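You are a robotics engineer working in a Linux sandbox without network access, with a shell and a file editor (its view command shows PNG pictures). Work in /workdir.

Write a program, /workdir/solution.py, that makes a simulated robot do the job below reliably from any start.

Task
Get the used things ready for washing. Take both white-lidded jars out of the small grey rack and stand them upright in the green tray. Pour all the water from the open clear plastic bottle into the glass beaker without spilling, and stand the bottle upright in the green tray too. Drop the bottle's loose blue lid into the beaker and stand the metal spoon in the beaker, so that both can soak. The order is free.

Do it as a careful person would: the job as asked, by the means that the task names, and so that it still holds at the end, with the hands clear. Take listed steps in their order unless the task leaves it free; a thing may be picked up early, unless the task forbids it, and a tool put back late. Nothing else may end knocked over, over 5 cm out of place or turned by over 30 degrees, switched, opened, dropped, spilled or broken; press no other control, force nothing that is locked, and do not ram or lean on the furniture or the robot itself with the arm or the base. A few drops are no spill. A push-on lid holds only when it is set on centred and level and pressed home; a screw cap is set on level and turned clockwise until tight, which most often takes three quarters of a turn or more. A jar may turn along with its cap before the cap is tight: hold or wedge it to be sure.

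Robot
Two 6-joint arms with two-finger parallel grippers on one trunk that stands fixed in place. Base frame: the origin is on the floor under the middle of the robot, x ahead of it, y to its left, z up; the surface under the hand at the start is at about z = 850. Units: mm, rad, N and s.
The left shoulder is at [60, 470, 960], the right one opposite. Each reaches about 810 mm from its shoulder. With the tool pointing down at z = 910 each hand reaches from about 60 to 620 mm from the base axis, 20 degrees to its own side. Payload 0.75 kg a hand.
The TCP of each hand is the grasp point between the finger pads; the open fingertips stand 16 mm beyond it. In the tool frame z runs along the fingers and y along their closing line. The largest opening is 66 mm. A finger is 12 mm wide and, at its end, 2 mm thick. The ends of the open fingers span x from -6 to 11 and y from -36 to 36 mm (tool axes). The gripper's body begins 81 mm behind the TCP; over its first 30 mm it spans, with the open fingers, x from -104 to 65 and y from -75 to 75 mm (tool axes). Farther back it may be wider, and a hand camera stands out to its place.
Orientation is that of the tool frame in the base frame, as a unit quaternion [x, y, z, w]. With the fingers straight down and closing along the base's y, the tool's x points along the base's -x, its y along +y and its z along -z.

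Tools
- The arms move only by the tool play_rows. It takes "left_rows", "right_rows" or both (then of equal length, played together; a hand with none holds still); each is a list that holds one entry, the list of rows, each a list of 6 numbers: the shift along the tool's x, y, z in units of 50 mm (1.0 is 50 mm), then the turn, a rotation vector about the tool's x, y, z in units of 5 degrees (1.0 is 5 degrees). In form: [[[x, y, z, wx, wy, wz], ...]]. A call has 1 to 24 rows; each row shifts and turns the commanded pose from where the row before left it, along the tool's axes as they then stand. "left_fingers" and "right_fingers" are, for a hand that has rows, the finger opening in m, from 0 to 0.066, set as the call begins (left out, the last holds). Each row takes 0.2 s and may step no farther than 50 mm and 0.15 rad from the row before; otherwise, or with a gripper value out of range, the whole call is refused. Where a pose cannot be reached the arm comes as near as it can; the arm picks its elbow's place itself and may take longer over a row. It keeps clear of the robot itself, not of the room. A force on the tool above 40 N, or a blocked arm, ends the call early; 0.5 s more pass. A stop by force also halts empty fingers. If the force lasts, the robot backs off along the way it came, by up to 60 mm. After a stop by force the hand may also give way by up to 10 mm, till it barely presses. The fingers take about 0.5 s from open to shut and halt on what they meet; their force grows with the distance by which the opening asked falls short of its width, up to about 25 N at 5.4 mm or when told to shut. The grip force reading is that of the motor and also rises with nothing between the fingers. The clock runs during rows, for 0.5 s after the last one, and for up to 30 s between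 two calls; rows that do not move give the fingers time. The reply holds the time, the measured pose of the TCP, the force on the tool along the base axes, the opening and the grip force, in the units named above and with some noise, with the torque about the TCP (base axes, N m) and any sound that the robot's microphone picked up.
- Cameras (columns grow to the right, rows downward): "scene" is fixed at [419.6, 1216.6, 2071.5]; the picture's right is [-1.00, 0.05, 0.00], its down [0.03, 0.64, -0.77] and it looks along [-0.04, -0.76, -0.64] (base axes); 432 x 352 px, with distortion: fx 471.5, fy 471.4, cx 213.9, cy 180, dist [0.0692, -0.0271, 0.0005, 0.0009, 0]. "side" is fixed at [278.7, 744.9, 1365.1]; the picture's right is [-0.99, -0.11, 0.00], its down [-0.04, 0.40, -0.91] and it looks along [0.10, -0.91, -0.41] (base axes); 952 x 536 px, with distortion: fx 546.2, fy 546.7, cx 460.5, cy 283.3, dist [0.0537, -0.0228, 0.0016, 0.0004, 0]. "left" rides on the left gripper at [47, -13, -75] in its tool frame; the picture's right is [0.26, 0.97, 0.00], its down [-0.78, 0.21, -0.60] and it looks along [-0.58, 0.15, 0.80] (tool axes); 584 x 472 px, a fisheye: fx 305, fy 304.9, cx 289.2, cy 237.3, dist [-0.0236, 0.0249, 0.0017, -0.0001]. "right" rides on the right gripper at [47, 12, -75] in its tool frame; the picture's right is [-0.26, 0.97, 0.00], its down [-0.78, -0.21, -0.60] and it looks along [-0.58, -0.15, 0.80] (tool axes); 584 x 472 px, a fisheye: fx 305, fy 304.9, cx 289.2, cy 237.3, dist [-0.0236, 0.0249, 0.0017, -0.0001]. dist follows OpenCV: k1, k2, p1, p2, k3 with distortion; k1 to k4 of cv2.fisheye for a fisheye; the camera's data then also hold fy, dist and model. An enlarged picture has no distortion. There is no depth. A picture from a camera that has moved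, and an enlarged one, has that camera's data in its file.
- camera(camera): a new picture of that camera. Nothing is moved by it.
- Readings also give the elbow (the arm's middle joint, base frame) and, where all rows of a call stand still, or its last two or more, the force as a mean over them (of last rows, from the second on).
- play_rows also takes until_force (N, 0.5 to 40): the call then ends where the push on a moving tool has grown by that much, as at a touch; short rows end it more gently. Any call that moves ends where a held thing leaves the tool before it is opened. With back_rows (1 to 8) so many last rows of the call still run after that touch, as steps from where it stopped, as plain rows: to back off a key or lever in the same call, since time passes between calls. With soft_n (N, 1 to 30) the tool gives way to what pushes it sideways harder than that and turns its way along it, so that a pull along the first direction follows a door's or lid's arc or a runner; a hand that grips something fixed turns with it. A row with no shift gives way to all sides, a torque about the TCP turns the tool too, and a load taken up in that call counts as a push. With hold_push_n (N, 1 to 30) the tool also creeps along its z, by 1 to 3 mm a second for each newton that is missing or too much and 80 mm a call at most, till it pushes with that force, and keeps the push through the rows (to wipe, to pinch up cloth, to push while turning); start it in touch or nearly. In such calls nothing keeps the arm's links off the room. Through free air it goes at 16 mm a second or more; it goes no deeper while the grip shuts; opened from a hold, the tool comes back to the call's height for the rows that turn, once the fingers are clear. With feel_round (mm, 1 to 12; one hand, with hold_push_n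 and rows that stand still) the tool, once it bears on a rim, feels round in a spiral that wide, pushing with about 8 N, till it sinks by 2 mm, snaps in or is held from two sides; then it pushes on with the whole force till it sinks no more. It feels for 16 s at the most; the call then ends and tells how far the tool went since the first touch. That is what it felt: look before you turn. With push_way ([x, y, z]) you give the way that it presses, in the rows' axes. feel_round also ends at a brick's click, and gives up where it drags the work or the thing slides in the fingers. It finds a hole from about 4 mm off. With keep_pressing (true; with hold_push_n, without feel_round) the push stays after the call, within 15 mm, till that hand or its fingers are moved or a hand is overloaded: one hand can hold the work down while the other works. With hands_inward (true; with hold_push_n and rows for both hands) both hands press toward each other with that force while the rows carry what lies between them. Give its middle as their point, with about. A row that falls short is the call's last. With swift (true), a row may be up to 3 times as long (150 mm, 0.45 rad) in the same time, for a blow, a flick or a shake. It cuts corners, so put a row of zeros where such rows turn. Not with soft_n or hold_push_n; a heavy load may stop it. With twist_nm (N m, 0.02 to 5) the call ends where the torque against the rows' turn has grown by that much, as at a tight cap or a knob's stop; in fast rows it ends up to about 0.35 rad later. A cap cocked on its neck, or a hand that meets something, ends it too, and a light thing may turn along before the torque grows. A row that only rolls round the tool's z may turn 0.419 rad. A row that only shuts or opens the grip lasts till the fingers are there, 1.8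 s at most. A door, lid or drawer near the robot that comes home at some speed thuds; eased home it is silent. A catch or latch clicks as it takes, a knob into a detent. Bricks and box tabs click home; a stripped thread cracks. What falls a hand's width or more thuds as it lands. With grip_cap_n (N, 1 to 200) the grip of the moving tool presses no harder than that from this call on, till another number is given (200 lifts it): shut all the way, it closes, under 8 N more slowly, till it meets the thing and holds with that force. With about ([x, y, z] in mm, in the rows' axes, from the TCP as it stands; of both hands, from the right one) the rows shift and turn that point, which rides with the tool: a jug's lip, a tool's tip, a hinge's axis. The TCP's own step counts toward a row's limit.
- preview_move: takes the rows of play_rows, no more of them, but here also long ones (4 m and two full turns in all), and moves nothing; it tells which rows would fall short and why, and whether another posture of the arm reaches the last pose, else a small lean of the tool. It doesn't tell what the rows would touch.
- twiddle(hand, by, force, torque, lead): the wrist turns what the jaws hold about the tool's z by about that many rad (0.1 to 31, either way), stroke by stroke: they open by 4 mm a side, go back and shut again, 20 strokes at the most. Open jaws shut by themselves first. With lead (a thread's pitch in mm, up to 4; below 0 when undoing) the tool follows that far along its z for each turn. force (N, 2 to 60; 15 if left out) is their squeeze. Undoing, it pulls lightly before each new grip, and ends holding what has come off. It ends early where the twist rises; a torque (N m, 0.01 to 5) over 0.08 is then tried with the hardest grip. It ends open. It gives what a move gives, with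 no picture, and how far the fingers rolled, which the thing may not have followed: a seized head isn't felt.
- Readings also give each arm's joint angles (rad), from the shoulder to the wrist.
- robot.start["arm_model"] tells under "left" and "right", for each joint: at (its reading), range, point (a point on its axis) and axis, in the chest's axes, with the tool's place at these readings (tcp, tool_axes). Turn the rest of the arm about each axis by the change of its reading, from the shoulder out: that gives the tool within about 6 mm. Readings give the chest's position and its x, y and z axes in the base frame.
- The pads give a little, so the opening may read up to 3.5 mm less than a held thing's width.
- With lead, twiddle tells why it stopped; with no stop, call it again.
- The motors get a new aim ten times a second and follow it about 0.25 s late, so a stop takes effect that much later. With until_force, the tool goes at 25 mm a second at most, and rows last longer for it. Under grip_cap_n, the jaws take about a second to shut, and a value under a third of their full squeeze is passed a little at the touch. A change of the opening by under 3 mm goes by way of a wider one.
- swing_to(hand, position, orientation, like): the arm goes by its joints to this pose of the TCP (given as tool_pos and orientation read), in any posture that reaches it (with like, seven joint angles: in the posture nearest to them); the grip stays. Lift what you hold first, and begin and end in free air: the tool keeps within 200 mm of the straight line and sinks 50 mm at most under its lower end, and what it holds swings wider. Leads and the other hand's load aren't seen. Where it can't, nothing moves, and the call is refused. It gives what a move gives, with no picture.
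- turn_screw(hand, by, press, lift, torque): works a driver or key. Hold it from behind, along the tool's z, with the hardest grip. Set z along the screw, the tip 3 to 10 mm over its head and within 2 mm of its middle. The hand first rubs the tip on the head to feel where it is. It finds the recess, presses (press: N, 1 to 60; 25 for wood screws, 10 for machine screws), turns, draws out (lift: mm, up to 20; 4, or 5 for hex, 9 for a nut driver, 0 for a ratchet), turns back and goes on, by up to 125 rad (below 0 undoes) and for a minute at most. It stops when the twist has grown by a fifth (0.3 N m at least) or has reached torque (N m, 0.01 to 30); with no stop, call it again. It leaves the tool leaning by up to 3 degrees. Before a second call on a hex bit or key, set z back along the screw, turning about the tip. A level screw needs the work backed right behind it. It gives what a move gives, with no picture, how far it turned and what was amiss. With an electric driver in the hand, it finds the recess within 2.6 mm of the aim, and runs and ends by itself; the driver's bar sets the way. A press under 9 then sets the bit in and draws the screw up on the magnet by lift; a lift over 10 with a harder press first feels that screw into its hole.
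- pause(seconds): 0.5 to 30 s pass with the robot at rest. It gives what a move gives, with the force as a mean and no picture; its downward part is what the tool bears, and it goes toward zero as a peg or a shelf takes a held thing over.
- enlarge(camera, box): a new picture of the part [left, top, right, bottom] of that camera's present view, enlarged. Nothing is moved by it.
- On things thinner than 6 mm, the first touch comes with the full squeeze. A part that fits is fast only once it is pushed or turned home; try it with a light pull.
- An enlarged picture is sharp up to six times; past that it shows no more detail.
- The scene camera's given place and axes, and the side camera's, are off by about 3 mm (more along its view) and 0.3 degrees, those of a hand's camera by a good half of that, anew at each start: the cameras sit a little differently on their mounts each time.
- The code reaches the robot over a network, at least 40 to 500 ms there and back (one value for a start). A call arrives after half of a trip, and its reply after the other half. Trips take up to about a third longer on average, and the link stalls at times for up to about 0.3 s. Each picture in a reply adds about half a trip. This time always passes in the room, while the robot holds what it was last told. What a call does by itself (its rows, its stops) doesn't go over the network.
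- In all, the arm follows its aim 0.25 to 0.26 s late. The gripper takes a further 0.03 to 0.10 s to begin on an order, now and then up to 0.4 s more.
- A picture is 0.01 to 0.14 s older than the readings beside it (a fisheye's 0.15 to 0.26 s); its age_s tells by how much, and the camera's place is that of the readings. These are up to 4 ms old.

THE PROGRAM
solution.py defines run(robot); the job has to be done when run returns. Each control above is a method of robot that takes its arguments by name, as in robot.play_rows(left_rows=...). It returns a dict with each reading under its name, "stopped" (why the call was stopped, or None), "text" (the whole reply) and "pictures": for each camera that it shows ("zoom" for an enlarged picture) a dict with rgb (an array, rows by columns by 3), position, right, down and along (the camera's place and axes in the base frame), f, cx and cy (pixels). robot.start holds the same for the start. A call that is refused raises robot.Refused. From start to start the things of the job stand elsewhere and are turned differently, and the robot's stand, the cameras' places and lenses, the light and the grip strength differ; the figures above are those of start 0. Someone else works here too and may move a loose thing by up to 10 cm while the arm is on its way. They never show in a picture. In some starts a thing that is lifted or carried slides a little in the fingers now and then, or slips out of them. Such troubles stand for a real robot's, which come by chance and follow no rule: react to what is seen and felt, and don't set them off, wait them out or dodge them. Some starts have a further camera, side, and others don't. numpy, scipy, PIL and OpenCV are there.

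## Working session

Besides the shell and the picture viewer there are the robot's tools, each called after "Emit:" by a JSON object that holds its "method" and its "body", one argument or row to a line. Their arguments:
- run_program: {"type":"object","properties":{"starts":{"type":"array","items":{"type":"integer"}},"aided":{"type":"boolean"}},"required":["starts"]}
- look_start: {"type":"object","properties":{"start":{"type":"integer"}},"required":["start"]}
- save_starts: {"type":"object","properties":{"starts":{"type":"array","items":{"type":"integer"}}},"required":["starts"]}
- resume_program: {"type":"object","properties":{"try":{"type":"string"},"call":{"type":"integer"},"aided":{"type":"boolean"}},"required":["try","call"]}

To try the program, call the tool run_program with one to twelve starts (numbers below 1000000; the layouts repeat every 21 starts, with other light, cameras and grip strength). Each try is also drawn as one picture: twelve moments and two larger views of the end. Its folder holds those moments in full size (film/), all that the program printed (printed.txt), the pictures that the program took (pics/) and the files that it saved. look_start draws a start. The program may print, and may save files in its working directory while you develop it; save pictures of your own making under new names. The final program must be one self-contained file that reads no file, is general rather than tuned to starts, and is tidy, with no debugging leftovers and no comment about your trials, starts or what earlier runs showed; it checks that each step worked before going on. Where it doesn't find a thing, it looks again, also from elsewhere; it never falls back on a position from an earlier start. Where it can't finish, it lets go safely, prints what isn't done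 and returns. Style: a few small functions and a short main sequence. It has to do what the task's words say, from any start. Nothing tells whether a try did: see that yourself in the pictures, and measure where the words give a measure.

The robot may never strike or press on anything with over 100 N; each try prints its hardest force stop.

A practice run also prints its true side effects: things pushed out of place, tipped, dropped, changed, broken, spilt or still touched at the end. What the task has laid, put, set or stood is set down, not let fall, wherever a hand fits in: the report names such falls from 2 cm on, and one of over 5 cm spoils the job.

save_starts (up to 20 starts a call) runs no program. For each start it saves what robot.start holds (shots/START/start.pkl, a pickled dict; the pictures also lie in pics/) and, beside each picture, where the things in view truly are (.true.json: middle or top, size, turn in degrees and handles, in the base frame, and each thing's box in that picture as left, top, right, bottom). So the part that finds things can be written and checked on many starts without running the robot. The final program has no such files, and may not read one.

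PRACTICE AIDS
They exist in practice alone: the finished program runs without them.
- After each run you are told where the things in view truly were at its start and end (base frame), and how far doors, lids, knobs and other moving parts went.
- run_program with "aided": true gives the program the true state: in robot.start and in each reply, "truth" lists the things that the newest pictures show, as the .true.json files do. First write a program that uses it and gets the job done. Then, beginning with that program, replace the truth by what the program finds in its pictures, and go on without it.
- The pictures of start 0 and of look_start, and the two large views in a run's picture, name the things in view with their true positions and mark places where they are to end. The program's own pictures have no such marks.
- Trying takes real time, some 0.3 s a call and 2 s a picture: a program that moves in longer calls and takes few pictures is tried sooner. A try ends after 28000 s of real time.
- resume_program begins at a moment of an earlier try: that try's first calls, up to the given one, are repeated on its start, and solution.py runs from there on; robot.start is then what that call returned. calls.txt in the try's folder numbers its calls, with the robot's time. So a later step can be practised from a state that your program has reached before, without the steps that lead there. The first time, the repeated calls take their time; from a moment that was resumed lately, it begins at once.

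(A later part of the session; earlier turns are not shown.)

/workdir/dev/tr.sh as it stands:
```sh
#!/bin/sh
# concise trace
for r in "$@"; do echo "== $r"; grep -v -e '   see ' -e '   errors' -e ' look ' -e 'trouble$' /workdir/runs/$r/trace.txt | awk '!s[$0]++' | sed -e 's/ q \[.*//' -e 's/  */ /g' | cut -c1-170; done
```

Emit:
{"method": "run_program", "body": {
  "starts": [35,30,33,41,42,43,44,45,46,47,48,49],
  "aided": true
}}

```text
start 35: the program ran to its end; ended at 378 s after 197 calls; force stops 0; side effects: none; picture: runs/013_start35/film.png
truly, at the start (base frame, mm): rinse water bottle middle [546.0, -258.0, 897.0], turned 57.0 degrees; lab beaker middle [348.0, -85.0, 897.0], turned 171.0 degrees; jar tray top [631.0, 103.0, 854.0], turned 81.0 degrees; slurry jar middle [401.0, 180.0, 878.0], turned -90.0 degrees; sample jar middle [401.0, 100.0, 878.0], turned -50.0 degrees; water bottle lid middle [320.0, 40.0, 855.0], turned -90.0 degrees; powder spoon middle [381.0, -378.0, 857.0], turned 53.0 degrees; ethanol pump middle [595.0, 450.0, 1046.0], slid to -0.0 (shut 0.0, open 20.0); jar lid middle [401.0, 100.0, 901.0], turned -50.0 degrees; ethanol dispenser middle [571.0, 450.0, 936.0], turned -90.0 degrees; jar lid middle [401.0, 180.0, 901.0], turned -90.0 degrees; lab balance side door middle [490.0, 829.0, 1042.0], slid to 0.0 (shut 0.0, open 108.0); grit pot middle [600.0, 575.0, 880.0], turned -90.0 degrees
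truly, at the end (base frame, mm): rinse water bottle middle [598.0, 46.0, 901.0], turned 127.0 degrees; lab beaker middle [345.0, -79.0, 897.0], turned 172.0 degrees; jar tray top [631.0, 103.0, 854.0], turned 81.0 degrees; slurry jar middle [605.0, 140.0, 878.0], turned -90.0 degrees; sample jar middle [669.0, 132.0, 878.0], turned -111.0 degrees; water bottle lid middle [329.0, -66.0, 884.0], turned -137.0 degrees; powder spoon middle [352.0, -79.0, 914.0], turned -154.0 degrees; lab balance tare button middle [372.0, 870.0, 911.0], slid to -0.0 (shut 0.0, open 2.0); mixer time dial middle [379.0, -794.0, 888.0], turned to 0.0 degrees (shut 0.0, open 90.0); mixer start button middle [384.0, -753.0, 890.0], slid to -0.0 (shut 0.0, open 4.0); lab balance side door middle [490.0, 829.0, 1042.0], slid to 0.0 (shut 0.0, open 108.0)
truly, parts that move: ethanol pump slides from 0 (shut) to 20 (open) mm: -0 at the start, -0 to -0 on the way, -0 at the end; lab balance side door slides from 0 (shut) to 108 (open) mm: 0 at the start, 0 to 0 on the way, 0 at the end; lab balance tare button slides from 0 (shut) to 2 (open) mm: -0 at the start, -0 to -0 on the way, -0 at the end; mixer start button slides from 0 (shut) to 4 (open) mm: -0 at the start, -0 to -0 on the way, -0 at the end; mixer time dial turns from 0 (shut) to 90 (open) degrees: 0 at the start, 0 to 0 on the way, 0 at the end; mixer hood turns from 0 (shut) to 80 (open) degrees: -0 at the start, -0 to -0 on the way, -0 at the end; mixer cup turns from 0 (shut) to 360 (open) degrees: -0 at the start, -0 to -0 on the way, -0 at the end; back button slides from 0 (shut) to 4 (open) mm: -0 at the start, -0 to -0 on the way, -0 at the end
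robot time 377, real 915, calls 197

start 30: the program ran to its end; ended at 636 s after 302 calls; force stops 0; side effects: none; picture: runs/013_start30/film.png
truly, at the start (base frame, mm): rinse water bottle middle [519.0, -69.0, 897.0], turned -91.0 degrees; lab beaker middle [340.0, 45.0, 897.0], turned 116.0 degrees; jar tray top [591.0, 145.0, 854.0], turned -80.0 degrees; slurry jar middle [401.0, 280.0, 878.0], turned -90.0 degrees; sample jar middle [401.0, 200.0, 878.0], turned -50.0 degrees; water bottle lid middle [320.0, 140.0, 855.0], turned -90.0 degrees; powder spoon middle [358.0, -301.0, 857.0], turned 7.0 degrees; emergency stop button middle [580.0, -440.0, 1093.0], slid to 0.0 (shut 0.0, open 8.0); mixer hood middle [500.0, -645.0, 977.0], turned to -0.0 degrees (shut 0.0, open 80.0); cell power switch middle [598.0, -440.0, 1016.0], turned to 90.0 degrees (shut 0.0, open 90.0); jar lid middle [401.0, 200.0, 901.0], turned -50.0 degrees; mixer start button middle [384.0, -653.0, 890.0], slid to -0.0 (shut 0.0, open 4.0); cell light switch middle [597.0, -385.0, 1016.0], turned to 90.0 degrees (shut 0.0, open 90.0); mixer cup middle [500.0, -645.0, 940.0], turned to -0.0 degrees (shut 0.0, open 360.0); jar lid middle [401.0, 280.0, 901.0], turned -90.0 degrees; mixer time dial middle [379.0, -694.0, 888.0], turned to 0.0 degrees (shut 0.0, open 90.0)
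truly, at the end (base frame, mm): rinse water bottle middle [621.0, 93.0, 901.0], turned -92.0 degrees; lab beaker middle [340.0, 45.0, 897.0], turned 116.0 degrees; jar tray top [591.0, 145.0, 854.0], turned -80.0 degrees; slurry jar middle [581.0, 209.0, 878.0], turned -152.0 degrees; sample jar middle [560.0, 139.0, 878.0], turned 21.0 degrees; water bottle lid middle [343.0, 40.0, 859.0], turned -68.0 degrees; powder spoon middle [330.0, 68.0, 928.0], turned -60.0 degrees; mixer time dial middle [379.0, -694.0, 888.0], turned to 0.0 degrees (shut 0.0, open 90.0); mixer start button middle [384.0, -653.0, 890.0], slid to -0.0 (shut 0.0, open 4.0)
truly, parts that move: emergency stop button slides from 0 (shut) to 8 (open) mm: 0 at the start, 0 to 0 on the way, 0 at the end; mixer hood turns from 0 (shut) to 80 (open) degrees: -0 at the start, -0 to -0 on the way, -0 at the end; cell power switch turns from 0 (shut) to 90 (open) degrees: 90 at the start, 90 to 90 on the way, 90 at the end; mixer start button slides from 0 (shut) to 4 (open) mm: -0 at the start, -0 to -0 on the way, -0 at the end; cell light switch turns from 0 (shut) to 90 (open) degrees: 90 at the start, 90 to 90 on the way, 90 at the end; mixer cup turns from 0 (shut) to 360 (open) degrees: -0 at the start, -0 to -0 on the way, -0 at the end; mixer time dial turns from 0 (shut) to 90 (open) degrees: 0 at the start, 0 to 0 on the way, 0 at the end; next button slides from 0 (shut) to 4 (open) mm: -0 at the start, -0 to -0 on the way, -0 at the end
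324 Trouble: the fingers missed the spoon
367 Trouble: the spoon slipped out of the fingers
499 Trouble: the spoon is not seen in the beaker
622 Trouble: the spoon is not to be seen
626 Not done: stand the spoon in the beaker
robot time 634, real 1445, calls 302

start 33: the program ran to its end; ended at 417 s after 214 calls; force stops 0; side effects: none; picture: runs/013_start33/film.png
truly, at the start (base frame, mm): rinse water bottle middle [586.0, -283.0, 897.0], turned 5.0 degrees; lab beaker middle [459.0, -90.0, 897.0], turned -93.0 degrees; jar tray top [589.0, 115.0, 854.0], turned -61.0 degrees; slurry jar middle [401.0, 180.0, 878.0], turned -90.0 degrees; sample jar middle [401.0, 100.0, 878.0], turned -50.0 degrees; water bottle lid middle [320.0, 40.0, 855.0], turned -90.0 degrees; powder spoon middle [329.0, -413.0, 857.0], turned -36.0 degrees; ethanol pump middle [595.0, 450.0, 1046.0], slid to -0.0 (shut 0.0, open 20.0); ethanol dispenser middle [571.0, 450.0, 936.0], turned -90.0 degrees; back button middle [602.0, -375.0, 1018.0], slid to -0.0 (shut 0.0, open 4.0); jar lid middle [401.0, 180.0, 901.0], turned -90.0 degrees; next button middle [602.0, -430.0, 1018.0], slid to -0.0 (shut 0.0, open 4.0); lab balance side door middle [490.0, 829.0, 1042.0], slid to 0.0 (shut 0.0, open 108.0); jar lid middle [401.0, 100.0, 901.0], turned -50.0 degrees; grit pot middle [600.0, 575.0, 880.0], turned -90.0 degrees
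truly, at the end (base frame, mm): rinse water bottle middle [620.0, 60.0, 901.0], turned 8.0 degrees; lab beaker middle [454.0, -96.0, 897.0], turned -92.0 degrees; jar tray top [589.0, 115.0, 854.0], turned -61.0 degrees; slurry jar middle [601.0, 156.0, 878.0], turned 18.0 degrees; sample jar middle [550.0, 128.0, 878.0], turned -26.0 degrees; water bottle lid middle [458.0, -107.0, 859.0], turned -99.0 degrees; powder spoon middle [455.0, -71.0, 929.0], turned -87.0 degrees; mixer time dial middle [379.0, -794.0, 888.0], turned to 0.0 degrees (shut 0.0, open 90.0); mixer start button middle [384.0, -753.0, 890.0], slid to -0.0 (shut 0.0, open 4.0); lab balance side door middle [490.0, 829.0, 1042.0], slid to 0.0 (shut 0.0, open 108.0)
truly, parts that move: ethanol pump slides from 0 (shut) to 20 (open) mm: -0 at the start, -0 to -0 on the way, -0 at the end; back button slides from 0 (shut) to 4 (open) mm: -0 at the start, -0 to -0 on the way, -0 at the end; next button slides from 0 (shut) to 4 (open) mm: -0 at the start, -0 to -0 on the way, -0 at the end; lab balance side door slides from 0 (shut) to 108 (open) mm: 0 at the start, 0 to 0 on the way, 0 at the end; lab balance tare button slides from 0 (shut) to 2 (open) mm: -0 at the start, -0 to -0 on the way, -0 at the end; mixer start button slides from 0 (shut) to 4 (open) mm: -0 at the start, -0 to -0 on the way, -0 at the end; mixer time dial turns from 0 (shut) to 90 (open) degrees: 0 at the start, 0 to 0 on the way, 0 at the end; cell light switch turns from 0 (shut) to 90 (open) degrees: 90 at the start, 90 to 90 on the way, 90 at the end
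robot time 416, real 972, calls 214

start 41: the program ran to its end; ended at 688 s after 325 calls; force stops 0; side effects: none; picture: runs/013_start41/film.png
truly, at the start (base frame, mm): rinse water bottle middle [578.0, -272.0, 897.0], turned 105.0 degrees; lab beaker middle [345.0, -91.0, 897.0], turned -21.0 degrees; jar tray top [565.0, -40.0, 854.0], turned -84.0 degrees; slurry jar middle [401.0, 180.0, 878.0], turned -90.0 degrees; sample jar middle [401.0, 100.0, 878.0], turned -50.0 degrees; water bottle lid middle [320.0, 40.0, 855.0], turned -90.0 degrees; powder spoon middle [435.0, -227.0, 857.0], turned -96.0 degrees; ethanol pump middle [595.0, 450.0, 1046.0], slid to -0.0 (shut 0.0, open 20.0); ethanol dispenser middle [571.0, 450.0, 936.0], turned -90.0 degrees; back button middle [602.0, -375.0, 1018.0], slid to -0.0 (shut 0.0, open 4.0); jar lid middle [401.0, 180.0, 901.0], turned -90.0 degrees; jar lid middle [401.0, 100.0, 901.0], turned -50.0 degrees; lab balance side door middle [490.0, 829.0, 1042.0], slid to 0.0 (shut 0.0, open 108.0); next button middle [602.0, -430.0, 1018.0], slid to -0.0 (shut 0.0, open 4.0); grit pot middle [600.0, 575.0, 880.0], turned -90.0 degrees
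truly, at the end (base frame, mm): rinse water bottle middle [585.0, -65.0, 901.0], turned 155.0 degrees; lab beaker middle [345.0, -91.0, 897.0], turned -21.0 degrees; jar tray top [564.0, -39.0, 854.0], turned -83.0 degrees; slurry jar middle [587.0, 30.0, 878.0], turned -18.0 degrees; sample jar middle [530.0, -13.0, 878.0], turned -86.0 degrees; water bottle lid middle [355.0, -93.0, 859.0], turned -44.0 degrees; powder spoon middle [333.0, -76.0, 927.0], turned -51.0 degrees; mixer time dial middle [379.0, -794.0, 888.0], turned to 0.0 degrees (shut 0.0, open 90.0); mixer start button middle [384.0, -753.0, 890.0], slid to -0.0 (shut 0.0, open 4.0); lab balance side door middle [490.0, 829.0, 1042.0], slid to 0.0 (shut 0.0, open 108.0)
truly, parts that move: ethanol pump slides from 0 (shut) to 20 (open) mm: -0 at the start, -0 to -0 on the way, -0 at the end; back button slides from 0 (shut) to 4 (open) mm: -0 at the start, -0 to -0 on the way, -0 at the end; lab balance side door slides from 0 (shut) to 108 (open) mm: 0 at the start, 0 to 0 on the way, 0 at the end; next button slides from 0 (shut) to 4 (open) mm: -0 at the start, -0 to -0 on the way, -0 at the end; lab balance tare button slides from 0 (shut) to 2 (open) mm: -0 at the start, -0 to -0 on the way, -0 at the end; mixer start button slides from 0 (shut) to 4 (open) mm: -0 at the start, -0 to -0 on the way, -0 at the end; mixer time dial turns from 0 (shut) to 90 (open) degrees: 0 at the start, 0 to 0 on the way, 0 at the end; cell light switch turns from 0 (shut) to 90 (open) degrees: 90 at the start, 90 to 90 on the way, 90 at the end
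345 Trouble: the spoon is not seen in the beaker
457 Trouble: the spoon is not to be seen
566 Trouble: the spoon is not to be seen
677 Trouble: the spoon is not to be seen
681 Not done: stand the spoon in the beaker
robot time 687, real 1447, calls 325

start 42: the program ran to its end; ended at 385 s after 189 calls; force stops 0; side effects: none; picture: runs/013_start42/film.png
truly, at the start (base frame, mm): rinse water bottle middle [480.0, -71.0, 897.0], turned -87.0 degrees; lab beaker middle [351.0, 21.0, 897.0], turned 116.0 degrees; jar tray top [608.0, 80.0, 854.0], turned -100.0 degrees; slurry jar middle [401.0, 280.0, 878.0], turned -90.0 degrees; sample jar middle [401.0, 200.0, 878.0], turned -50.0 degrees; water bottle lid middle [320.0, 140.0, 855.0], turned -90.0 degrees; powder spoon middle [295.0, -204.0, 857.0], turned -78.0 degrees; emergency stop button middle [580.0, -440.0, 1093.0], slid to 0.0 (shut 0.0, open 8.0); mixer hood middle [500.0, -645.0, 977.0], turned to -0.0 degrees (shut 0.0, open 80.0); jar lid middle [401.0, 200.0, 901.0], turned -50.0 degrees; cell power switch middle [598.0, -440.0, 1016.0], turned to 90.0 degrees (shut 0.0, open 90.0); mixer start button middle [384.0, -653.0, 890.0], slid to -0.0 (shut 0.0, open 4.0); cell light switch middle [597.0, -385.0, 1016.0], turned to 90.0 degrees (shut 0.0, open 90.0); mixer cup middle [500.0, -645.0, 940.0], turned to -0.0 degrees (shut 0.0, open 360.0); mixer time dial middle [379.0, -694.0, 888.0], turned to 0.0 degrees (shut 0.0, open 90.0); jar lid middle [401.0, 280.0, 901.0], turned -90.0 degrees
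truly, at the end (base frame, mm): rinse water bottle middle [622.0, 21.0, 901.0], turned -106.0 degrees; lab beaker middle [351.0, 21.0, 897.0], turned 116.0 degrees; jar tray top [609.0, 81.0, 854.0], turned -100.0 degrees; slurry jar middle [641.0, 105.0, 878.0], turned -18.0 degrees; sample jar middle [594.0, 149.0, 878.0], turned -99.0 degrees; water bottle lid middle [361.0, 27.0, 872.0], turned -84.0 degrees; powder spoon middle [347.0, 34.0, 915.0], turned -123.0 degrees; mixer time dial middle [379.0, -694.0, 888.0], turned to 0.0 degrees (shut 0.0, open 90.0); mixer start button middle [384.0, -653.0, 890.0], slid to -0.0 (shut 0.0, open 4.0)
truly, parts that move: emergency stop button slides from 0 (shut) to 8 (open) mm: 0 at the start, 0 to 0 on the way, 0 at the end; mixer hood turns from 0 (shut) to 80 (open) degrees: -0 at the start, -0 to -0 on the way, -0 at the end; cell power switch turns from 0 (shut) to 90 (open) degrees: 90 at the start, 90 to 90 on the way, 90 at the end; mixer start button slides from 0 (shut) to 4 (open) mm: -0 at the start, -0 to -0 on the way, -0 at the end; cell light switch turns from 0 (shut) to 90 (open) degrees: 90 at the start, 90 to 90 on the way, 90 at the end; mixer cup turns from 0 (shut) to 360 (open) degrees: -0 at the start, -0 to -0 on the way, -0 at the end; mixer time dial turns from 0 (shut) to 90 (open) degrees: 0 at the start, 0 to 0 on the way, 0 at the end; next button slides from 0 (shut) to 4 (open) mm: -0 at the start, -0 to -0 on the way, -0 at the end
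robot time 383, real 939, calls 189

start 43: the program ran to its end; ended at 400 s after 219 calls; force stops 0; side effects: none; picture: runs/013_start43/film.png
truly, at the start (base frame, mm): rinse water bottle middle [538.0, -228.0, 897.0], turned -179.0 degrees; lab beaker middle [407.0, 11.0, 897.0], turned 14.0 degrees; jar tray top [563.0, -72.0, 854.0], turned -79.0 degrees; slurry jar middle [451.0, 230.0, 878.0], turned -90.0 degrees; sample jar middle [451.0, 150.0, 878.0], turned -50.0 degrees; water bottle lid middle [370.0, 90.0, 855.0], turned -90.0 degrees; powder spoon middle [384.0, -237.0, 857.0], turned 124.0 degrees; emergency stop button middle [630.0, -490.0, 1093.0], slid to 0.0 (shut 0.0, open 8.0); jar lid middle [451.0, 150.0, 901.0], turned -50.0 degrees; jar lid middle [451.0, 230.0, 901.0], turned -90.0 degrees; cell power switch middle [648.0, -490.0, 1016.0], turned to 90.0 degrees (shut 0.0, open 90.0); cell light switch middle [647.0, -435.0, 1016.0], turned to 90.0 degrees (shut 0.0, open 90.0); mixer hood middle [550.0, -695.0, 977.0], turned to -0.0 degrees (shut 0.0, open 80.0); next button middle [652.0, -380.0, 1018.0], slid to -0.0 (shut 0.0, open 4.0); mixer cup middle [550.0, -695.0, 940.0], turned to -0.0 degrees (shut 0.0, open 360.0); transfer rack middle [470.0, 190.0, 858.0], turned -90.0 degrees
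truly, at the end (base frame, mm): rinse water bottle middle [570.0, -101.0, 901.0], turned 97.0 degrees; lab beaker middle [407.0, 12.0, 897.0], turned 15.0 degrees; jar tray top [563.0, -72.0, 854.0], turned -80.0 degrees; slurry jar middle [527.0, -45.0, 878.0], turned -41.0 degrees; sample jar middle [550.0, -6.0, 878.0], turned -122.0 degrees; water bottle lid middle [417.0, 10.0, 860.0], turned -102.0 degrees; powder spoon middle [426.0, 26.0, 928.0], turned -143.0 degrees; mixer time dial middle [429.0, -744.0, 888.0], turned to 0.0 degrees (shut 0.0, open 90.0)
truly, parts that move: emergency stop button slides from 0 (shut) to 8 (open) mm: 0 at the start, 0 to 0 on the way, 0 at the end; cell power switch turns from 0 (shut) to 90 (open) degrees: 90 at the start, 90 to 90 on the way, 90 at the end; cell light switch turns from 0 (shut) to 90 (open) degrees: 90 at the start, 90 to 90 on the way, 90 at the end; mixer hood turns from 0 (shut) to 80 (open) degrees: -0 at the start, -0 to -0 on the way, -0 at the end; next button slides from 0 (shut) to 4 (open) mm: -0 at the start, -0 to -0 on the way, -0 at the end; mixer cup turns from 0 (shut) to 360 (open) degrees: -0 at the start, -0 to -0 on the way, -0 at the end; mixer time dial turns from 0 (shut) to 90 (open) degrees: 0 at the start, 0 to 0 on the way, 0 at the end; back button slides from 0 (shut) to 4 (open) mm: -0 at the start, -0 to -0 on the way, -0 at the end
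robot time 399, real 935, calls 219

start 44: the program ran to its end; ended at 1172 s after 531 calls; force stops 0; side effects: water bottle/cap on the floor; beaker broken; spilled 160 ml or g; something was spilt; picture: runs/013_start44/film.png
truly, at the start (base frame, mm): rinse water bottle middle [536.0, -131.0, 897.0], turned 82.0 degrees; lab beaker middle [456.0, 89.0, 897.0], turned -51.0 degrees; jar tray top [630.0, 159.0, 854.0], turned -96.0 degrees; slurry jar middle [401.0, 280.0, 878.0], turned -90.0 degrees; sample jar middle [401.0, 200.0, 878.0], turned -50.0 degrees; water bottle lid middle [320.0, 140.0, 855.0], turned -90.0 degrees; powder spoon middle [347.0, -215.0, 857.0], turned 75.0 degrees; emergency stop button middle [580.0, -440.0, 1093.0], slid to 0.0 (shut 0.0, open 8.0); jar lid middle [401.0, 200.0, 901.0], turned -50.0 degrees; jar lid middle [401.0, 280.0, 901.0], turned -90.0 degrees; mixer hood middle [500.0, -645.0, 977.0], turned to -0.0 degrees (shut 0.0, open 80.0); cell power switch middle [598.0, -440.0, 1016.0], turned to 90.0 degrees (shut 0.0, open 90.0); mixer start button middle [384.0, -653.0, 890.0], slid to -0.0 (shut 0.0, open 4.0); cell light switch middle [597.0, -385.0, 1016.0], turned to 90.0 degrees (shut 0.0, open 90.0); mixer cup middle [500.0, -645.0, 940.0], turned to -0.0 degrees (shut 0.0, open 360.0); mixer time dial middle [379.0, -694.0, 888.0], turned to 0.0 degrees (shut 0.0, open 90.0)
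truly, at the end (base frame, mm): rinse water bottle middle [649.0, 124.0, 901.0], turned -177.0 degrees; lab beaker middle [8124.0, -99893.0, -59942.0], turned 110.0 degrees; jar tray top [630.0, 159.0, 854.0], turned -96.0 degrees; slurry jar middle [604.0, 193.0, 878.0], turned -54.0 degrees; sample jar middle [663.0, 221.0, 878.0], turned -129.0 degrees; water bottle lid middle [6.0, 887.0, 5.0], turned 137.0 degrees; powder spoon middle [347.0, -215.0, 857.0], turned 75.0 degrees; mixer time dial middle [379.0, -694.0, 888.0], turned to 0.0 degrees (shut 0.0, open 90.0); mixer start button middle [384.0, -653.0, 890.0], slid to -0.0 (shut 0.0, open 4.0); lab balance side door middle [490.0, 929.0, 1042.0], slid to 0.0 (shut 0.0, open 108.0)
truly, parts that move: emergency stop button slides from 0 (shut) to 8 (open) mm: 0 at the start, 0 to 0 on the way, 0 at the end; mixer hood turns from 0 (shut) to 80 (open) degrees: -0 at the start, -0 to -0 on the way, -0 at the end; cell power switch turns from 0 (shut) to 90 (open) degrees: 90 at the start, 90 to 90 on the way, 90 at the end; mixer start button slides from 0 (shut) to 4 (open) mm: -0 at the start, -0 to -0 on the way, -0 at the end; cell light switch turns from 0 (shut) to 90 (open) degrees: 90 at the start, 90 to 90 on the way, 90 at the end; mixer cup turns from 0 (shut) to 360 (open) degrees: -0 at the start, -0 to -0 on the way, -0 at the end; mixer time dial turns from 0 (shut) to 90 (open) degrees: 0 at the start, 0 to 0 on the way, 0 at the end; next button slides from 0 (shut) to 4 (open) mm: -0 at the start, -0 to -0 on the way, -0 at the end
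453 Trouble: the beaker is not to be seen
555 Trouble: the beaker is not to be seen
657 Trouble: the beaker is not to be seen
758 Trouble: the beaker is not to be seen
761 Not done: drop the lid into the beaker
859 Trouble: the beaker is not to be seen
961 Trouble: the beaker is not to be seen
1061 Trouble: the beaker is not to be seen
1161 Trouble: the beaker is not to be seen
1163 Not done: stand the spoon in the beaker
robot time 1171, real 4065, calls 531

start 45: the program ran to its end; ended at 385 s after 219 calls; force stops 0; side effects: none; picture: runs/013_start45/film.png
truly, at the start (base frame, mm): rinse water bottle middle [570.0, -86.0, 897.0], turned -106.0 degrees; lab beaker middle [377.0, -59.0, 897.0], turned -11.0 degrees; jar tray top [590.0, 134.0, 854.0], turned 96.0 degrees; slurry jar middle [401.0, 230.0, 878.0], turned -90.0 degrees; sample jar middle [401.0, 150.0, 878.0], turned -50.0 degrees; water bottle lid middle [320.0, 90.0, 855.0], turned -90.0 degrees; powder spoon middle [342.0, -347.0, 857.0], turned -172.0 degrees; emergency stop button middle [580.0, -490.0, 1093.0], slid to 0.0 (shut 0.0, open 8.0); jar lid middle [401.0, 150.0, 901.0], turned -50.0 degrees; cell power switch middle [598.0, -490.0, 1016.0], turned to 90.0 degrees (shut 0.0, open 90.0); cell light switch middle [597.0, -435.0, 1016.0], turned to 90.0 degrees (shut 0.0, open 90.0); jar lid middle [401.0, 230.0, 901.0], turned -90.0 degrees; next button middle [602.0, -380.0, 1018.0], slid to -0.0 (shut 0.0, open 4.0); mixer hood middle [500.0, -695.0, 977.0], turned to -0.0 degrees (shut 0.0, open 80.0); back button middle [602.0, -325.0, 1018.0], slid to -0.0 (shut 0.0, open 4.0); mixer start button middle [384.0, -703.0, 890.0], slid to -0.0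 (shut 0.0, open 4.0)
truly, at the end (base frame, mm): rinse water bottle middle [617.0, 108.0, 901.0], turned -23.0 degrees; lab beaker middle [377.0, -59.0, 897.0], turned -11.0 degrees; jar tray top [590.0, 134.0, 854.0], turned 96.0 degrees; slurry jar middle [557.0, 161.0, 878.0], turned -54.0 degrees; sample jar middle [616.0, 205.0, 878.0], turned -109.0 degrees; water bottle lid middle [371.0, -49.0, 886.0], turned -162.0 degrees; powder spoon middle [380.0, -51.0, 914.0], turned -99.0 degrees; mixer time dial middle [379.0, -744.0, 888.0], turned to 0.0 degrees (shut 0.0, open 90.0); mixer start button middle [384.0, -703.0, 890.0], slid to -0.0 (shut 0.0, open 4.0)
truly, parts that move: emergency stop button slides from 0 (shut) to 8 (open) mm: 0 at the start, 0 to 0 on the way, 0 at the end; cell power switch turns from 0 (shut) to 90 (open) degrees: 90 at the start, 90 to 90 on the way, 90 at the end; cell light switch turns from 0 (shut) to 90 (open) degrees: 90 at the start, 90 to 90 on the way, 90 at the end; next button slides from 0 (shut) to 4 (open) mm: -0 at the start, -0 to -0 on the way, -0 at the end; mixer hood turns from 0 (shut) to 80 (open) degrees: -0 at the start, -0 to -0 on the way, -0 at the end; back button slides from 0 (shut) to 4 (open) mm: -0 at the start, -0 to -0 on the way, -0 at the end; mixer start button slides from 0 (shut) to 4 (open) mm: -0 at the start, -0 to -0 on the way, -0 at the end; lab balance tare button slides from 0 (shut) to 2 (open) mm: -0 at the start, -0 to -0 on the way, -0 at the end
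robot time 384, real 978, calls 219

start 46: the program ran to its end; ended at 679 s after 337 calls; force stops 0; side effects: none; picture: runs/013_start46/film.png
truly, at the start (base frame, mm): rinse water bottle middle [525.0, -202.0, 897.0], turned -112.0 degrees; lab beaker middle [310.0, -52.0, 897.0], turned 94.0 degrees; jar tray top [596.0, 31.0, 854.0], turned -104.0 degrees; slurry jar middle [401.0, 180.0, 878.0], turned -90.0 degrees; sample jar middle [401.0, 100.0, 878.0], turned -50.0 degrees; water bottle lid middle [320.0, 40.0, 855.0], turned -90.0 degrees; powder spoon middle [301.0, -184.0, 857.0], turned -62.0 degrees; emergency stop button middle [580.0, -540.0, 1093.0], slid to 0.0 (shut 0.0, open 8.0); ethanol pump middle [595.0, 450.0, 1046.0], slid to -0.0 (shut 0.0, open 20.0); cell light switch middle [597.0, -485.0, 1016.0], turned to 90.0 degrees (shut 0.0, open 90.0); next button middle [602.0, -430.0, 1018.0], slid to -0.0 (shut 0.0, open 4.0); cell power switch middle [598.0, -540.0, 1016.0], turned to 90.0 degrees (shut 0.0, open 90.0); back button middle [602.0, -375.0, 1018.0], slid to -0.0 (shut 0.0, open 4.0); crucible middle [533.0, -495.0, 872.0], turned -90.0 degrees; crucible middle [533.0, -540.0, 872.0], turned -53.0 degrees; ethanol dispenser middle [571.0, 450.0, 936.0], turned -90.0 degrees
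truly, at the end (base frame, mm): rinse water bottle middle [587.0, -24.0, 901.0], turned -16.0 degrees; lab beaker middle [308.0, -46.0, 897.0], turned 96.0 degrees; jar tray top [596.0, 31.0, 854.0], turned -104.0 degrees; slurry jar middle [574.0, 69.0, 878.0], turned -113.0 degrees; sample jar middle [635.0, 51.0, 878.0], turned -98.0 degrees; water bottle lid middle [296.0, -39.0, 887.0], turned -120.0 degrees; powder spoon middle [299.0, -43.0, 914.0], turned -34.0 degrees; mixer time dial middle [379.0, -794.0, 888.0], turned to 0.0 degrees (shut 0.0, open 90.0); mixer start button middle [384.0, -753.0, 890.0], slid to -0.0 (shut 0.0, open 4.0)
truly, parts that move: emergency stop button slides from 0 (shut) to 8 (open) mm: 0 at the start, 0 to 0 on the way, 0 at the end; ethanol pump slides from 0 (shut) to 20 (open) mm: -0 at the start, -0 to -0 on the way, -0 at the end; cell light switch turns from 0 (shut) to 90 (open) degrees: 90 at the start, 90 to 90 on the way, 90 at the end; next button slides from 0 (shut) to 4 (open) mm: -0 at the start, -0 to -0 on the way, -0 at the end; cell power switch turns from 0 (shut) to 90 (open) degrees: 90 at the start, 90 to 90 on the way, 90 at the end; back button slides from 0 (shut) to 4 (open) mm: -0 at the start, -0 to -0 on the way, -0 at the end; mixer hood turns from 0 (shut) to 80 (open) degrees: -0 at the start, -0 to -0 on the way, -0 at the end; lab balance tare button slides from 0 (shut) to 2 (open) mm: -0 at the start, -0 to -0 on the way, -0 at the end
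338 Trouble: the spoon is not seen in the beaker
449 Trouble: the spoon is not to be seen
558 Trouble: the spoon is not to be seen
667 Trouble: the spoon is not to be seen
671 Not done: stand the spoon in the beaker
robot time 678, real 1459, calls 337

start 47: the program ran to its end; ended at 381 s after 217 calls; force stops 0; side effects: none; picture: runs/013_start47/film.png
truly, at the start (base frame, mm): rinse water bottle middle [587.0, -97.0, 897.0], turned 133.0 degrees; lab beaker middle [444.0, -51.0, 897.0], turned -49.0 degrees; jar tray top [597.0, 67.0, 854.0], turned -97.0 degrees; slurry jar middle [401.0, 230.0, 878.0], turned -90.0 degrees; sample jar middle [401.0, 150.0, 878.0], turned -50.0 degrees; water bottle lid middle [320.0, 90.0, 855.0], turned -90.0 degrees; powder spoon middle [399.0, -274.0, 857.0], turned 14.0 degrees; emergency stop button middle [580.0, -490.0, 1093.0], slid to 0.0 (shut 0.0, open 8.0); jar lid middle [401.0, 150.0, 901.0], turned -50.0 degrees; cell power switch middle [598.0, -490.0, 1016.0], turned to 90.0 degrees (shut 0.0, open 90.0); cell light switch middle [597.0, -435.0, 1016.0], turned to 90.0 degrees (shut 0.0, open 90.0); jar lid middle [401.0, 230.0, 901.0], turned -90.0 degrees; next button middle [602.0, -380.0, 1018.0], slid to -0.0 (shut 0.0, open 4.0); mixer hood middle [500.0, -695.0, 977.0], turned to -0.0 degrees (shut 0.0, open 80.0); back button middle [602.0, -325.0, 1018.0], slid to -0.0 (shut 0.0, open 4.0); mixer start button middle [384.0, -703.0, 890.0], slid to -0.0 (shut 0.0, open 4.0)
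truly, at the end (base frame, mm): rinse water bottle middle [587.0, 10.0, 901.0], turned 146.0 degrees; lab beaker middle [441.0, -53.0, 897.0], turned -49.0 degrees; jar tray top [597.0, 67.0, 854.0], turned -97.0 degrees; slurry jar middle [632.0, 92.0, 878.0], turned -18.0 degrees; sample jar middle [573.0, 103.0, 878.0], turned -49.0 degrees; water bottle lid middle [439.0, -66.0, 859.0], turned -111.0 degrees; powder spoon middle [441.0, -32.0, 929.0], turned -85.0 degrees; mixer time dial middle [379.0, -744.0, 888.0], turned to 0.0 degrees (shut 0.0, open 90.0); mixer start button middle [384.0, -703.0, 890.0], slid to -0.0 (shut 0.0, open 4.0); lab balance side door middle [490.0, 879.0, 1042.0], slid to 0.0 (shut 0.0, open 108.0)
truly, parts that move: emergency stop button slides from 0 (shut) to 8 (open) mm: 0 at the start, 0 to 0 on the way, 0 at the end; cell power switch turns from 0 (shut) to 90 (open) degrees: 90 at the start, 90 to 90 on the way, 90 at the end; cell light switch turns from 0 (shut) to 90 (open) degrees: 90 at the start, 90 to 90 on the way, 90 at the end; next button slides from 0 (shut) to 4 (open) mm: -0 at the start, -0 to -0 on the way, -0 at the end; mixer hood turns from 0 (shut) to 80 (open) degrees: -0 at the start, -0 to -0 on the way, -0 at the end; back button slides from 0 (shut) to 4 (open) mm: -0 at the start, -0 to -0 on the way, -0 at the end; mixer start button slides from 0 (shut) to 4 (open) mm: -0 at the start, -0 to -0 on the way, -0 at the end; lab balance tare button slides from 0 (shut) to 2 (open) mm: -0 at the start, -0 to -0 on the way, -0 at the end
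294 Trouble: the fingers missed the spoon
robot time 380, real 929, calls 217

start 48: the program ran to its end; ended at 680 s after 331 calls; force stops 0; side effects: none; picture: runs/013_start48/film.png
truly, at the start (base frame, mm): rinse water bottle middle [614.0, -185.0, 897.0], turned 137.0 degrees; lab beaker middle [321.0, -55.0, 897.0], turned -180.0 degrees; jar tray top [599.0, 15.0, 854.0], turned -103.0 degrees; slurry jar middle [401.0, 230.0, 878.0], turned -90.0 degrees; sample jar middle [401.0, 150.0, 878.0], turned -50.0 degrees; water bottle lid middle [320.0, 90.0, 855.0], turned -90.0 degrees; powder spoon middle [338.0, -234.0, 857.0], turned 44.0 degrees; emergency stop button middle [580.0, -490.0, 1093.0], slid to 0.0 (shut 0.0, open 8.0); jar lid middle [401.0, 150.0, 901.0], turned -50.0 degrees; cell power switch middle [598.0, -490.0, 1016.0], turned to 90.0 degrees (shut 0.0, open 90.0); cell light switch middle [597.0, -435.0, 1016.0], turned to 90.0 degrees (shut 0.0, open 90.0); jar lid middle [401.0, 230.0, 901.0], turned -90.0 degrees; next button middle [602.0, -380.0, 1018.0], slid to -0.0 (shut 0.0, open 4.0); mixer hood middle [500.0, -695.0, 977.0], turned to -0.0 degrees (shut 0.0, open 80.0); back button middle [602.0, -325.0, 1018.0], slid to -0.0 (shut 0.0, open 4.0); mixer start button middle [384.0, -703.0, 890.0], slid to -0.0 (shut 0.0, open 4.0)
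truly, at the end (base frame, mm): rinse water bottle middle [586.0, -43.0, 901.0], turned -139.0 degrees; lab beaker middle [321.0, -55.0, 897.0], turned -180.0 degrees; jar tray top [599.0, 15.0, 854.0], turned -103.0 degrees; slurry jar middle [639.0, 69.0, 878.0], turned -30.0 degrees; sample jar middle [581.0, 51.0, 878.0], turned -110.0 degrees; water bottle lid middle [318.0, -66.0, 859.0], turned -146.0 degrees; powder spoon middle [306.0, -37.0, 928.0], turned -51.0 degrees; mixer time dial middle [379.0, -744.0, 888.0], turned to 0.0 degrees (shut 0.0, open 90.0); mixer start button middle [384.0, -703.0, 890.0], slid to -0.0 (shut 0.0, open 4.0)
truly, parts that move: emergency stop button slides from 0 (shut) to 8 (open) mm: 0 at the start, 0 to 0 on the way, 0 at the end; cell power switch turns from 0 (shut) to 90 (open) degrees: 90 at the start, 90 to 90 on the way, 90 at the end; cell light switch turns from 0 (shut) to 90 (open) degrees: 90 at the start, 90 to 90 on the way, 90 at the end; next button slides from 0 (shut) to 4 (open) mm: -0 at the start, -0 to -0 on the way, -0 at the end; mixer hood turns from 0 (shut) to 80 (open) degrees: -0 at the start, -0 to -0 on the way, -0 at the end; back button slides from 0 (shut) to 4 (open) mm: -0 at the start, -0 to -0 on the way, -0 at the end; mixer start button slides from 0 (shut) to 4 (open) mm: -0 at the start, -0 to -0 on the way, -0 at the end; mixer time dial turns from 0 (shut) to 90 (open) degrees: 0 at the start, 0 to 0 on the way, 0 at the end
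341 Trouble: the spoon is not seen in the beaker
452 Trouble: the spoon is not to be seen
560 Trouble: the spoon is not to be seen
669 Trouble: the spoon is not to be seen
672 Not done: stand the spoon in the beaker
robot time 680, real 1426, calls 331

start 49: the program ran to its end; ended at 350 s after 185 calls; force stops 0; side effects: none; picture: runs/013_start49/film.png
truly, at the start (base frame, mm): rinse water bottle middle [478.0, -314.0, 897.0], turned 67.0 degrees; lab beaker middle [367.0, -110.0, 897.0], turned 47.0 degrees; jar tray top [578.0, -70.0, 854.0], turned -3.0 degrees; slurry jar middle [401.0, 180.0, 878.0], turned -90.0 degrees; sample jar middle [401.0, 100.0, 878.0], turned -50.0 degrees; water bottle lid middle [320.0, 40.0, 855.0], turned -90.0 degrees; powder spoon middle [405.0, -346.0, 857.0], turned 84.0 degrees; ethanol pump middle [595.0, 450.0, 1046.0], slid to -0.0 (shut 0.0, open 20.0); ethanol dispenser middle [571.0, 450.0, 936.0], turned -90.0 degrees; jar lid middle [401.0, 100.0, 901.0], turned -50.0 degrees; jar lid middle [401.0, 180.0, 901.0], turned -90.0 degrees; lab balance side door middle [490.0, 829.0, 1042.0], slid to 0.0 (shut 0.0, open 108.0); grit pot middle [600.0, 575.0, 880.0], turned -90.0 degrees
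truly, at the end (base frame, mm): rinse water bottle middle [637.0, -74.0, 901.0], turned 127.0 degrees; lab beaker middle [367.0, -110.0, 897.0], turned 47.0 degrees; jar tray top [578.0, -70.0, 854.0], turned -3.0 degrees; slurry jar middle [547.0, -36.0, 878.0], turned -138.0 degrees; sample jar middle [545.0, -99.0, 878.0], turned -38.0 degrees; water bottle lid middle [379.0, -105.0, 870.0], turned -125.0 degrees; powder spoon middle [376.0, -107.0, 914.0], turned -164.0 degrees; mixer time dial middle [379.0, -794.0, 888.0], turned to 0.0 degrees (shut 0.0, open 90.0); mixer start button middle [384.0, -753.0, 890.0], slid to -0.0 (shut 0.0, open 4.0); lab balance side door middle [490.0, 829.0, 1042.0], slid to 0.0 (shut 0.0, open 108.0)
truly, parts that move: ethanol pump slides from 0 (shut) to 20 (open) mm: -0 at the start, -0 to -0 on the way, -0 at the end; lab balance side door slides from 0 (shut) to 108 (open) mm: 0 at the start, 0 to 0 on the way, 0 at the end; lab balance tare button slides from 0 (shut) to 2 (open) mm: -0 at the start, -0 to -0 on the way, -0 at the end; mixer start button slides from 0 (shut) to 4 (open) mm: -0 at the start, -0 to -0 on the way, -0 at the end; mixer time dial turns from 0 (shut) to 90 (open) degrees: 0 at the start, 0 to 0 on the way, 0 at the end; mixer hood turns from 0 (shut) to 80 (open) degrees: -0 at the start, -0 to -0 on the way, -0 at the end; mixer cup turns from 0 (shut) to 360 (open) degrees: -0 at the start, -0 to -0 on the way, -0 at the end; emergency stop button slides from 0 (shut) to 8 (open) mm: 0 at the start, 0 to 0 on the way, 0 at the end
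robot time 349, real 876, calls 185
```

```bash
cd /workdir/dev; sh tr.sh 013_start44 | head -90; cat st.py | head -20
```

```text
== 013_start44
 16.4 seek tray 0.61 d1254 [631. 159.4 852. ]
 16.4 seek rack 0.50 d1314 [418.6 242.2 852. ]
 16.4 seek beaker 0.62 d1195 [456.5 85.6 852. ]
 16.4 seek lid 0.79 d1248 [319. 140.8 852. ]
 16.4 seek bottle 0.57 d1049 [ 534.7 -131.5 852. ]
 16.4 seek first jar 0.59 d1286 [399.8 205.1 852. ]
 16.4 seek second jar 0.59 d1348 [399.8 285.1 852. ]
 16.4 seek spoon 0.70 d1012 [ 345. -214.7 852. ]
 16.4 plan bottle right cost 15.4 pitch 25 h 42 flip 1
 56.9 plan bottle right cost 15.1 pitch 25 h 42 flip 1
 71.6 reach bottle call 24 at [ 535.2 -129.9 892. ] miss [-0.1 -0.5 -1.2] rot 0.3 w 65.9 F [-13.0, -12.8, 4.1]
 73.3 grasp bottle call 25 at [ 535.2 -129.9 892. ] miss [ 0.7 0.6 -1. ] rot 0.3 w 48.6 F [-10.7, -12.8, 4.3]
 75.5 in hand bottle call 26 [-1.6 0.3 -0.5] tilt off -0 w 48.6 z 938.0
 87.8 seek beaker 0.56 d1197 lat 0.6 dep -0.3 [456.7 87.6 850. ]
 93.4 pour bottle call 34 at [405. 125.2 983.1] miss [ 0.7 -1.5 -4.2] rot 0.4 w 48.6 F [14.7, 22.9, -1.2]
104.1 pour bottle call 37 at [ 427.6 108.8 1014.3] miss [ 0.1 0.6 -0.8] rot 0.6 w 48.2 F [-3.0, -2.8, 4.9]
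116.8 in hand bottle call 40 [2.9 1. 3.5] tilt off -1 w 48.2 z 1152.0
118.1 water 52.5
126.0 tray inf [-58.5 -23.5 4. ]
132.3 in hand bottle call 46 [6.7 0.1 9.7] tilt off 1 w 48.2 z 928.0
133.6 seek tray 0.59 d1257 lat 2.5 dep -0.3 [628. 161.9 850. ]
139.1 TRUE moved call 53 rinse water bottle [325. 37. 927.] -> [330. 40. 897.] tilt 1
139.1 stand bottle call 53 at [330. 35. 888.] miss [ 1.7 2.3 13.1] rot 1.3 w 48.2 F [0.4, -1.4, 12.5]
146.2 seek rack 0.43 d499 lat 71.8 dep 130.9 [518.7 363.4 852. ]
146.2 seek beaker 0.25 d217 lat 0.9 dep -5.6 [455.4 82.8 852. ]
146.2 seek first jar 0.29 d328 lat 2.2 dep 2.2 [401.5 203.6 852. ]
146.2 plan bottle left cost 2.7 pitch 40 h 42 flip 1
180.2 plan bottle left cost 2.8 pitch 40 h 42 flip 1
194.0 reach bottle call 75 at [329. 42.3 892. ] miss [ 0. -2.2 -1.6] rot 0.6 w 65.9 F [-0.6, -3.6, 5.2]
195.7 grasp bottle call 76 at [329. 42.3 892. ] miss [ 0.3 -2.2 -2.3] rot 0.5 w 48.6 F [-0.7, 1.3, 4.8]
197.8 in hand bottle call 77 [-0.7 -0.5 -1.5] tilt off 0 w 48.6 z 943.0
204.6 tray 1.283595105864916 [-29.2 -23.5 4. ]
210.6 seek tray 0.39 d1257 lat 1.9 dep -0.2 [628.1 161.6 850. ]
215.6 stand bottle call 88 at [650. 129.9 892. ] miss [-1.1 -2.7 4.3] rot 0.8 w 48.2 F [1.3, -1.7, 7.4]
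223.6 plan first jar left cost 3.3 pitch 52 h 46 flip 1
230.3 seek rack 0.24 d260 lat 78.2 dep -113.5 [418.5 281.2 852. ]
235.7 reach first jar call 99 at [402.8 204.7 896. ] miss [-0.5 1.2 0.1] rot 0.5 w 60.8 F [0.6, -2.4, 6.2]
237.4 grasp first jar call 100 at [402.8 204.7 896. ] miss [-0.5 2.4 -1.6] rot 0.4 w 32.0 F [2.2, -4.0, 6.7]
239.6 in hand first jar call 101 [ 0.1 -0.4 -8.1] tilt off 3 w 32.0 z 927.0
243.4 tray 2.8480580939978806 [ 65.7 -30.7 4. ]
250.1 seek tray 0.56 d1257 lat 1.9 dep 0.0 [628.3 161.8 850. ]
255.3 stand first jar call 112 at [667.3 223.7 896. ] miss [ 0.1 -1.1 0.5] rot 0.5 w 32.0 F [2.9, -0.7, 6.2]
263.4 plan second jar left cost 0.7 pitch 66 h 46 flip 1
268.7 seek rack 0.39 d233 lat 154.9 dep -35.4 [419.1 246.2 852. ]
274.2 reach second jar call 123 at [401.4 282.6 896. ] miss [0.2 0.8 0.4] rot 0.1 w 60.8 F [-0.6, 0.2, 5.8]
275.9 grasp second jar call 124 at [401.4 282.6 896. ] miss [ 0.2 -0.1 -0.6] rot 0.2 w 32.4 F [2.2, 0.5, 6.7]
278.0 in hand second jar call 125 [-1.7 -0.5 -4.1] tilt off -0 w 32.4 z 922.0
282.4 seek rack 0.15 d358 lat 118.6 dep 75.9 [635.3 260.5 852. ]
282.4 tray 0.5657547028533624 [32.8 30.7 4. ]
288.4 seek tray 0.40 d1257 lat 2.6 dep 0.2 [627.6 161.6 850. ]
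293.5 stand second jar call 136 at [603.6 197.4 896. ] miss [ 0.2 -0.5 -0.5] rot 0.3 w 32.4 F [3.6, -2.7, 6.1]
301.6 plan lid left cost 9.0 pitch 75 h 17 flip 1
312.3 reach lid call 147 at [316.7 145. 867.3] miss [-0.5 1.5 1.2] rot 0.4 w 61.9 F [-1.1, -0.5, 13.7]
314.9 grasp lid call 149 at [316.7 145. 867.3] miss [-1.5 1.2 0.7] rot 0.4 w 36.7 F [1.0, -2.1, 9.5]
317.0 TRUE moved call 150 water bottle lid [320. 140. 856.] -> [324. 139. 901.] tilt 0
317.0 in hand lid call 150 [-1.9 -0. 1.1] tilt off -0 w 36.7 z 901.0
327.0 seek beaker 0.58 d1198 lat 1.6 dep -1.6 [456.4 87.8 850. ]
330.9 drop lid call 158 at [454. 92.7 966.3] miss [ 0.1 -0.6 -5.2] rot 0.1 w 36.7 F [-7.0, 5.9, -0.1]
338.0 TRUE moved call 160 water bottle lid [458. 86. 943.] -> [462. 84. 894.] tilt 2
349.9 seek beaker 0.32 d327 lat 28.5 dep -15.1 [443.9 119. 852. ]
360.7 seek beaker 0.25 d1200 [651.5 81.3 852. ]
360.7 seek lid 0.10 d1039 [ 616.5 -157.4 852. ]
372.9 seek rack 0.22 d288 lat 150.5 dep -71.0 [416.3 249. 852. ]
372.9 seek beaker 0.30 d242 [314.4 255.6 852. ]
378.1 seek beaker 0.30 d241 [327.7 82.8 852. ]
400.8 seek beaker 0.19 d386 [475.8 -62.4 852. ]
405.3 seek beaker 0.26 d258 [ 256.4 -285.2 852. ]
421.1 seek tray 0.34 d354 lat 52.7 dep 21.5 [625.6 102.4 852. ]
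421.1 seek rack 0.20 d227 lat 154.5 dep -35.2 [420.3 245.5 852. ]
421.1 seek bottle 0.25 d300 lat 108.7 dep -55.5 [610.6 236.8 852. ]
421.1 seek first jar 0.32 d339 lat 1.2 dep 4.1 [664.5 223.1 852. ]
421.1 seek beaker 0.37 d241 [495.2 242.1 852. ]
425.6 TRUE moved call 196 water bottle lid [485. 240. 954.] -> [480. 83. 902.] tilt 1
426.9 seek beaker 0.26 d327 [638.3 16.3 852. ]
448.4 seek beaker 0.25 d343 [ 660.1 -155.6 852. ]
452.7 seek beaker 0.21 d243 [ 489.8 -399.3 852. ]
452.7 PRINT Trouble: the beaker is not to be seen
462.9 seek beaker 0.25 d1200 [650.7 81.5 852. ]
462.9 seek lid 0.08 d1039 [ 616.5 -157.6 852. ]
474.9 seek rack 0.24 d287 lat 155.0 dep -71.7 [413.8 245.8 852. ]
474.9 seek beaker 0.31 d241 [313.2 254.2 852. ]
480.1 seek beaker 0.37 d235 [329. 85.4 852. ]
502.9 seek beaker 0.17 d384 [474.1 -65.1 852. ]
507.4 seek beaker 0.25 d345 [ 477.1 -403.7 852. ]
523.4 seek tray 0.36 d332 lat 3.6 dep -1.1 [631.5 163.5 852. ]
523.4 seek rack 0.22 d233 lat 134.9 dep -32.0 [456.6 245.5 852. ]
523.4 seek bottle 0.29 d300 lat 109.5 dep -55.3 [609.5 237.1 852. ]
523.4 seek beaker 0.37 d243 [495.4 241.7 852. ]
529.6 seek beaker 0.26 d317 [628.8 28.4 852. ]
# st.py RUN arm from to: readings and truth per call
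import sys,pickle,numpy as np
np.set_printoptions(precision=2,suppress=True,linewidth=200)
L=pickle.load(open(f'/workdir/runs/{sys.argv[1]}/log.pkl','rb')); a=sys.argv[2]
N=['jar tray','lab beaker','water bottle lid','rinse water bottle','powder spoon','slurry jar','sample jar']; last={}
for i,(n,k,r) in enumerate(L['calls']):
    ch=[]
    for t in r.get('truth') or []:
        c=t.get('centre',t.get('top')); v=(tuple(c),t.get('tilt'))
        if t['name'] in N and c[0]<720 and last.get(t['name'])!=v: last[t['name']]=v; ch.append((t['name'][:9],*v))
    if int(sys.argv[3])<=i+1<=int(sys.argv[4]) and 't' in r:
        print(i+1,n,len(k.get(a+'_rows',[[]])[0]),r['t'],r[a+'_tool_pos'],'F',r[a+'_contact_force'],'w',r[a+'_width'],np.delete(r[a+'_joint angles'],2),ch,(r['stopped'] or '')[:30])
```

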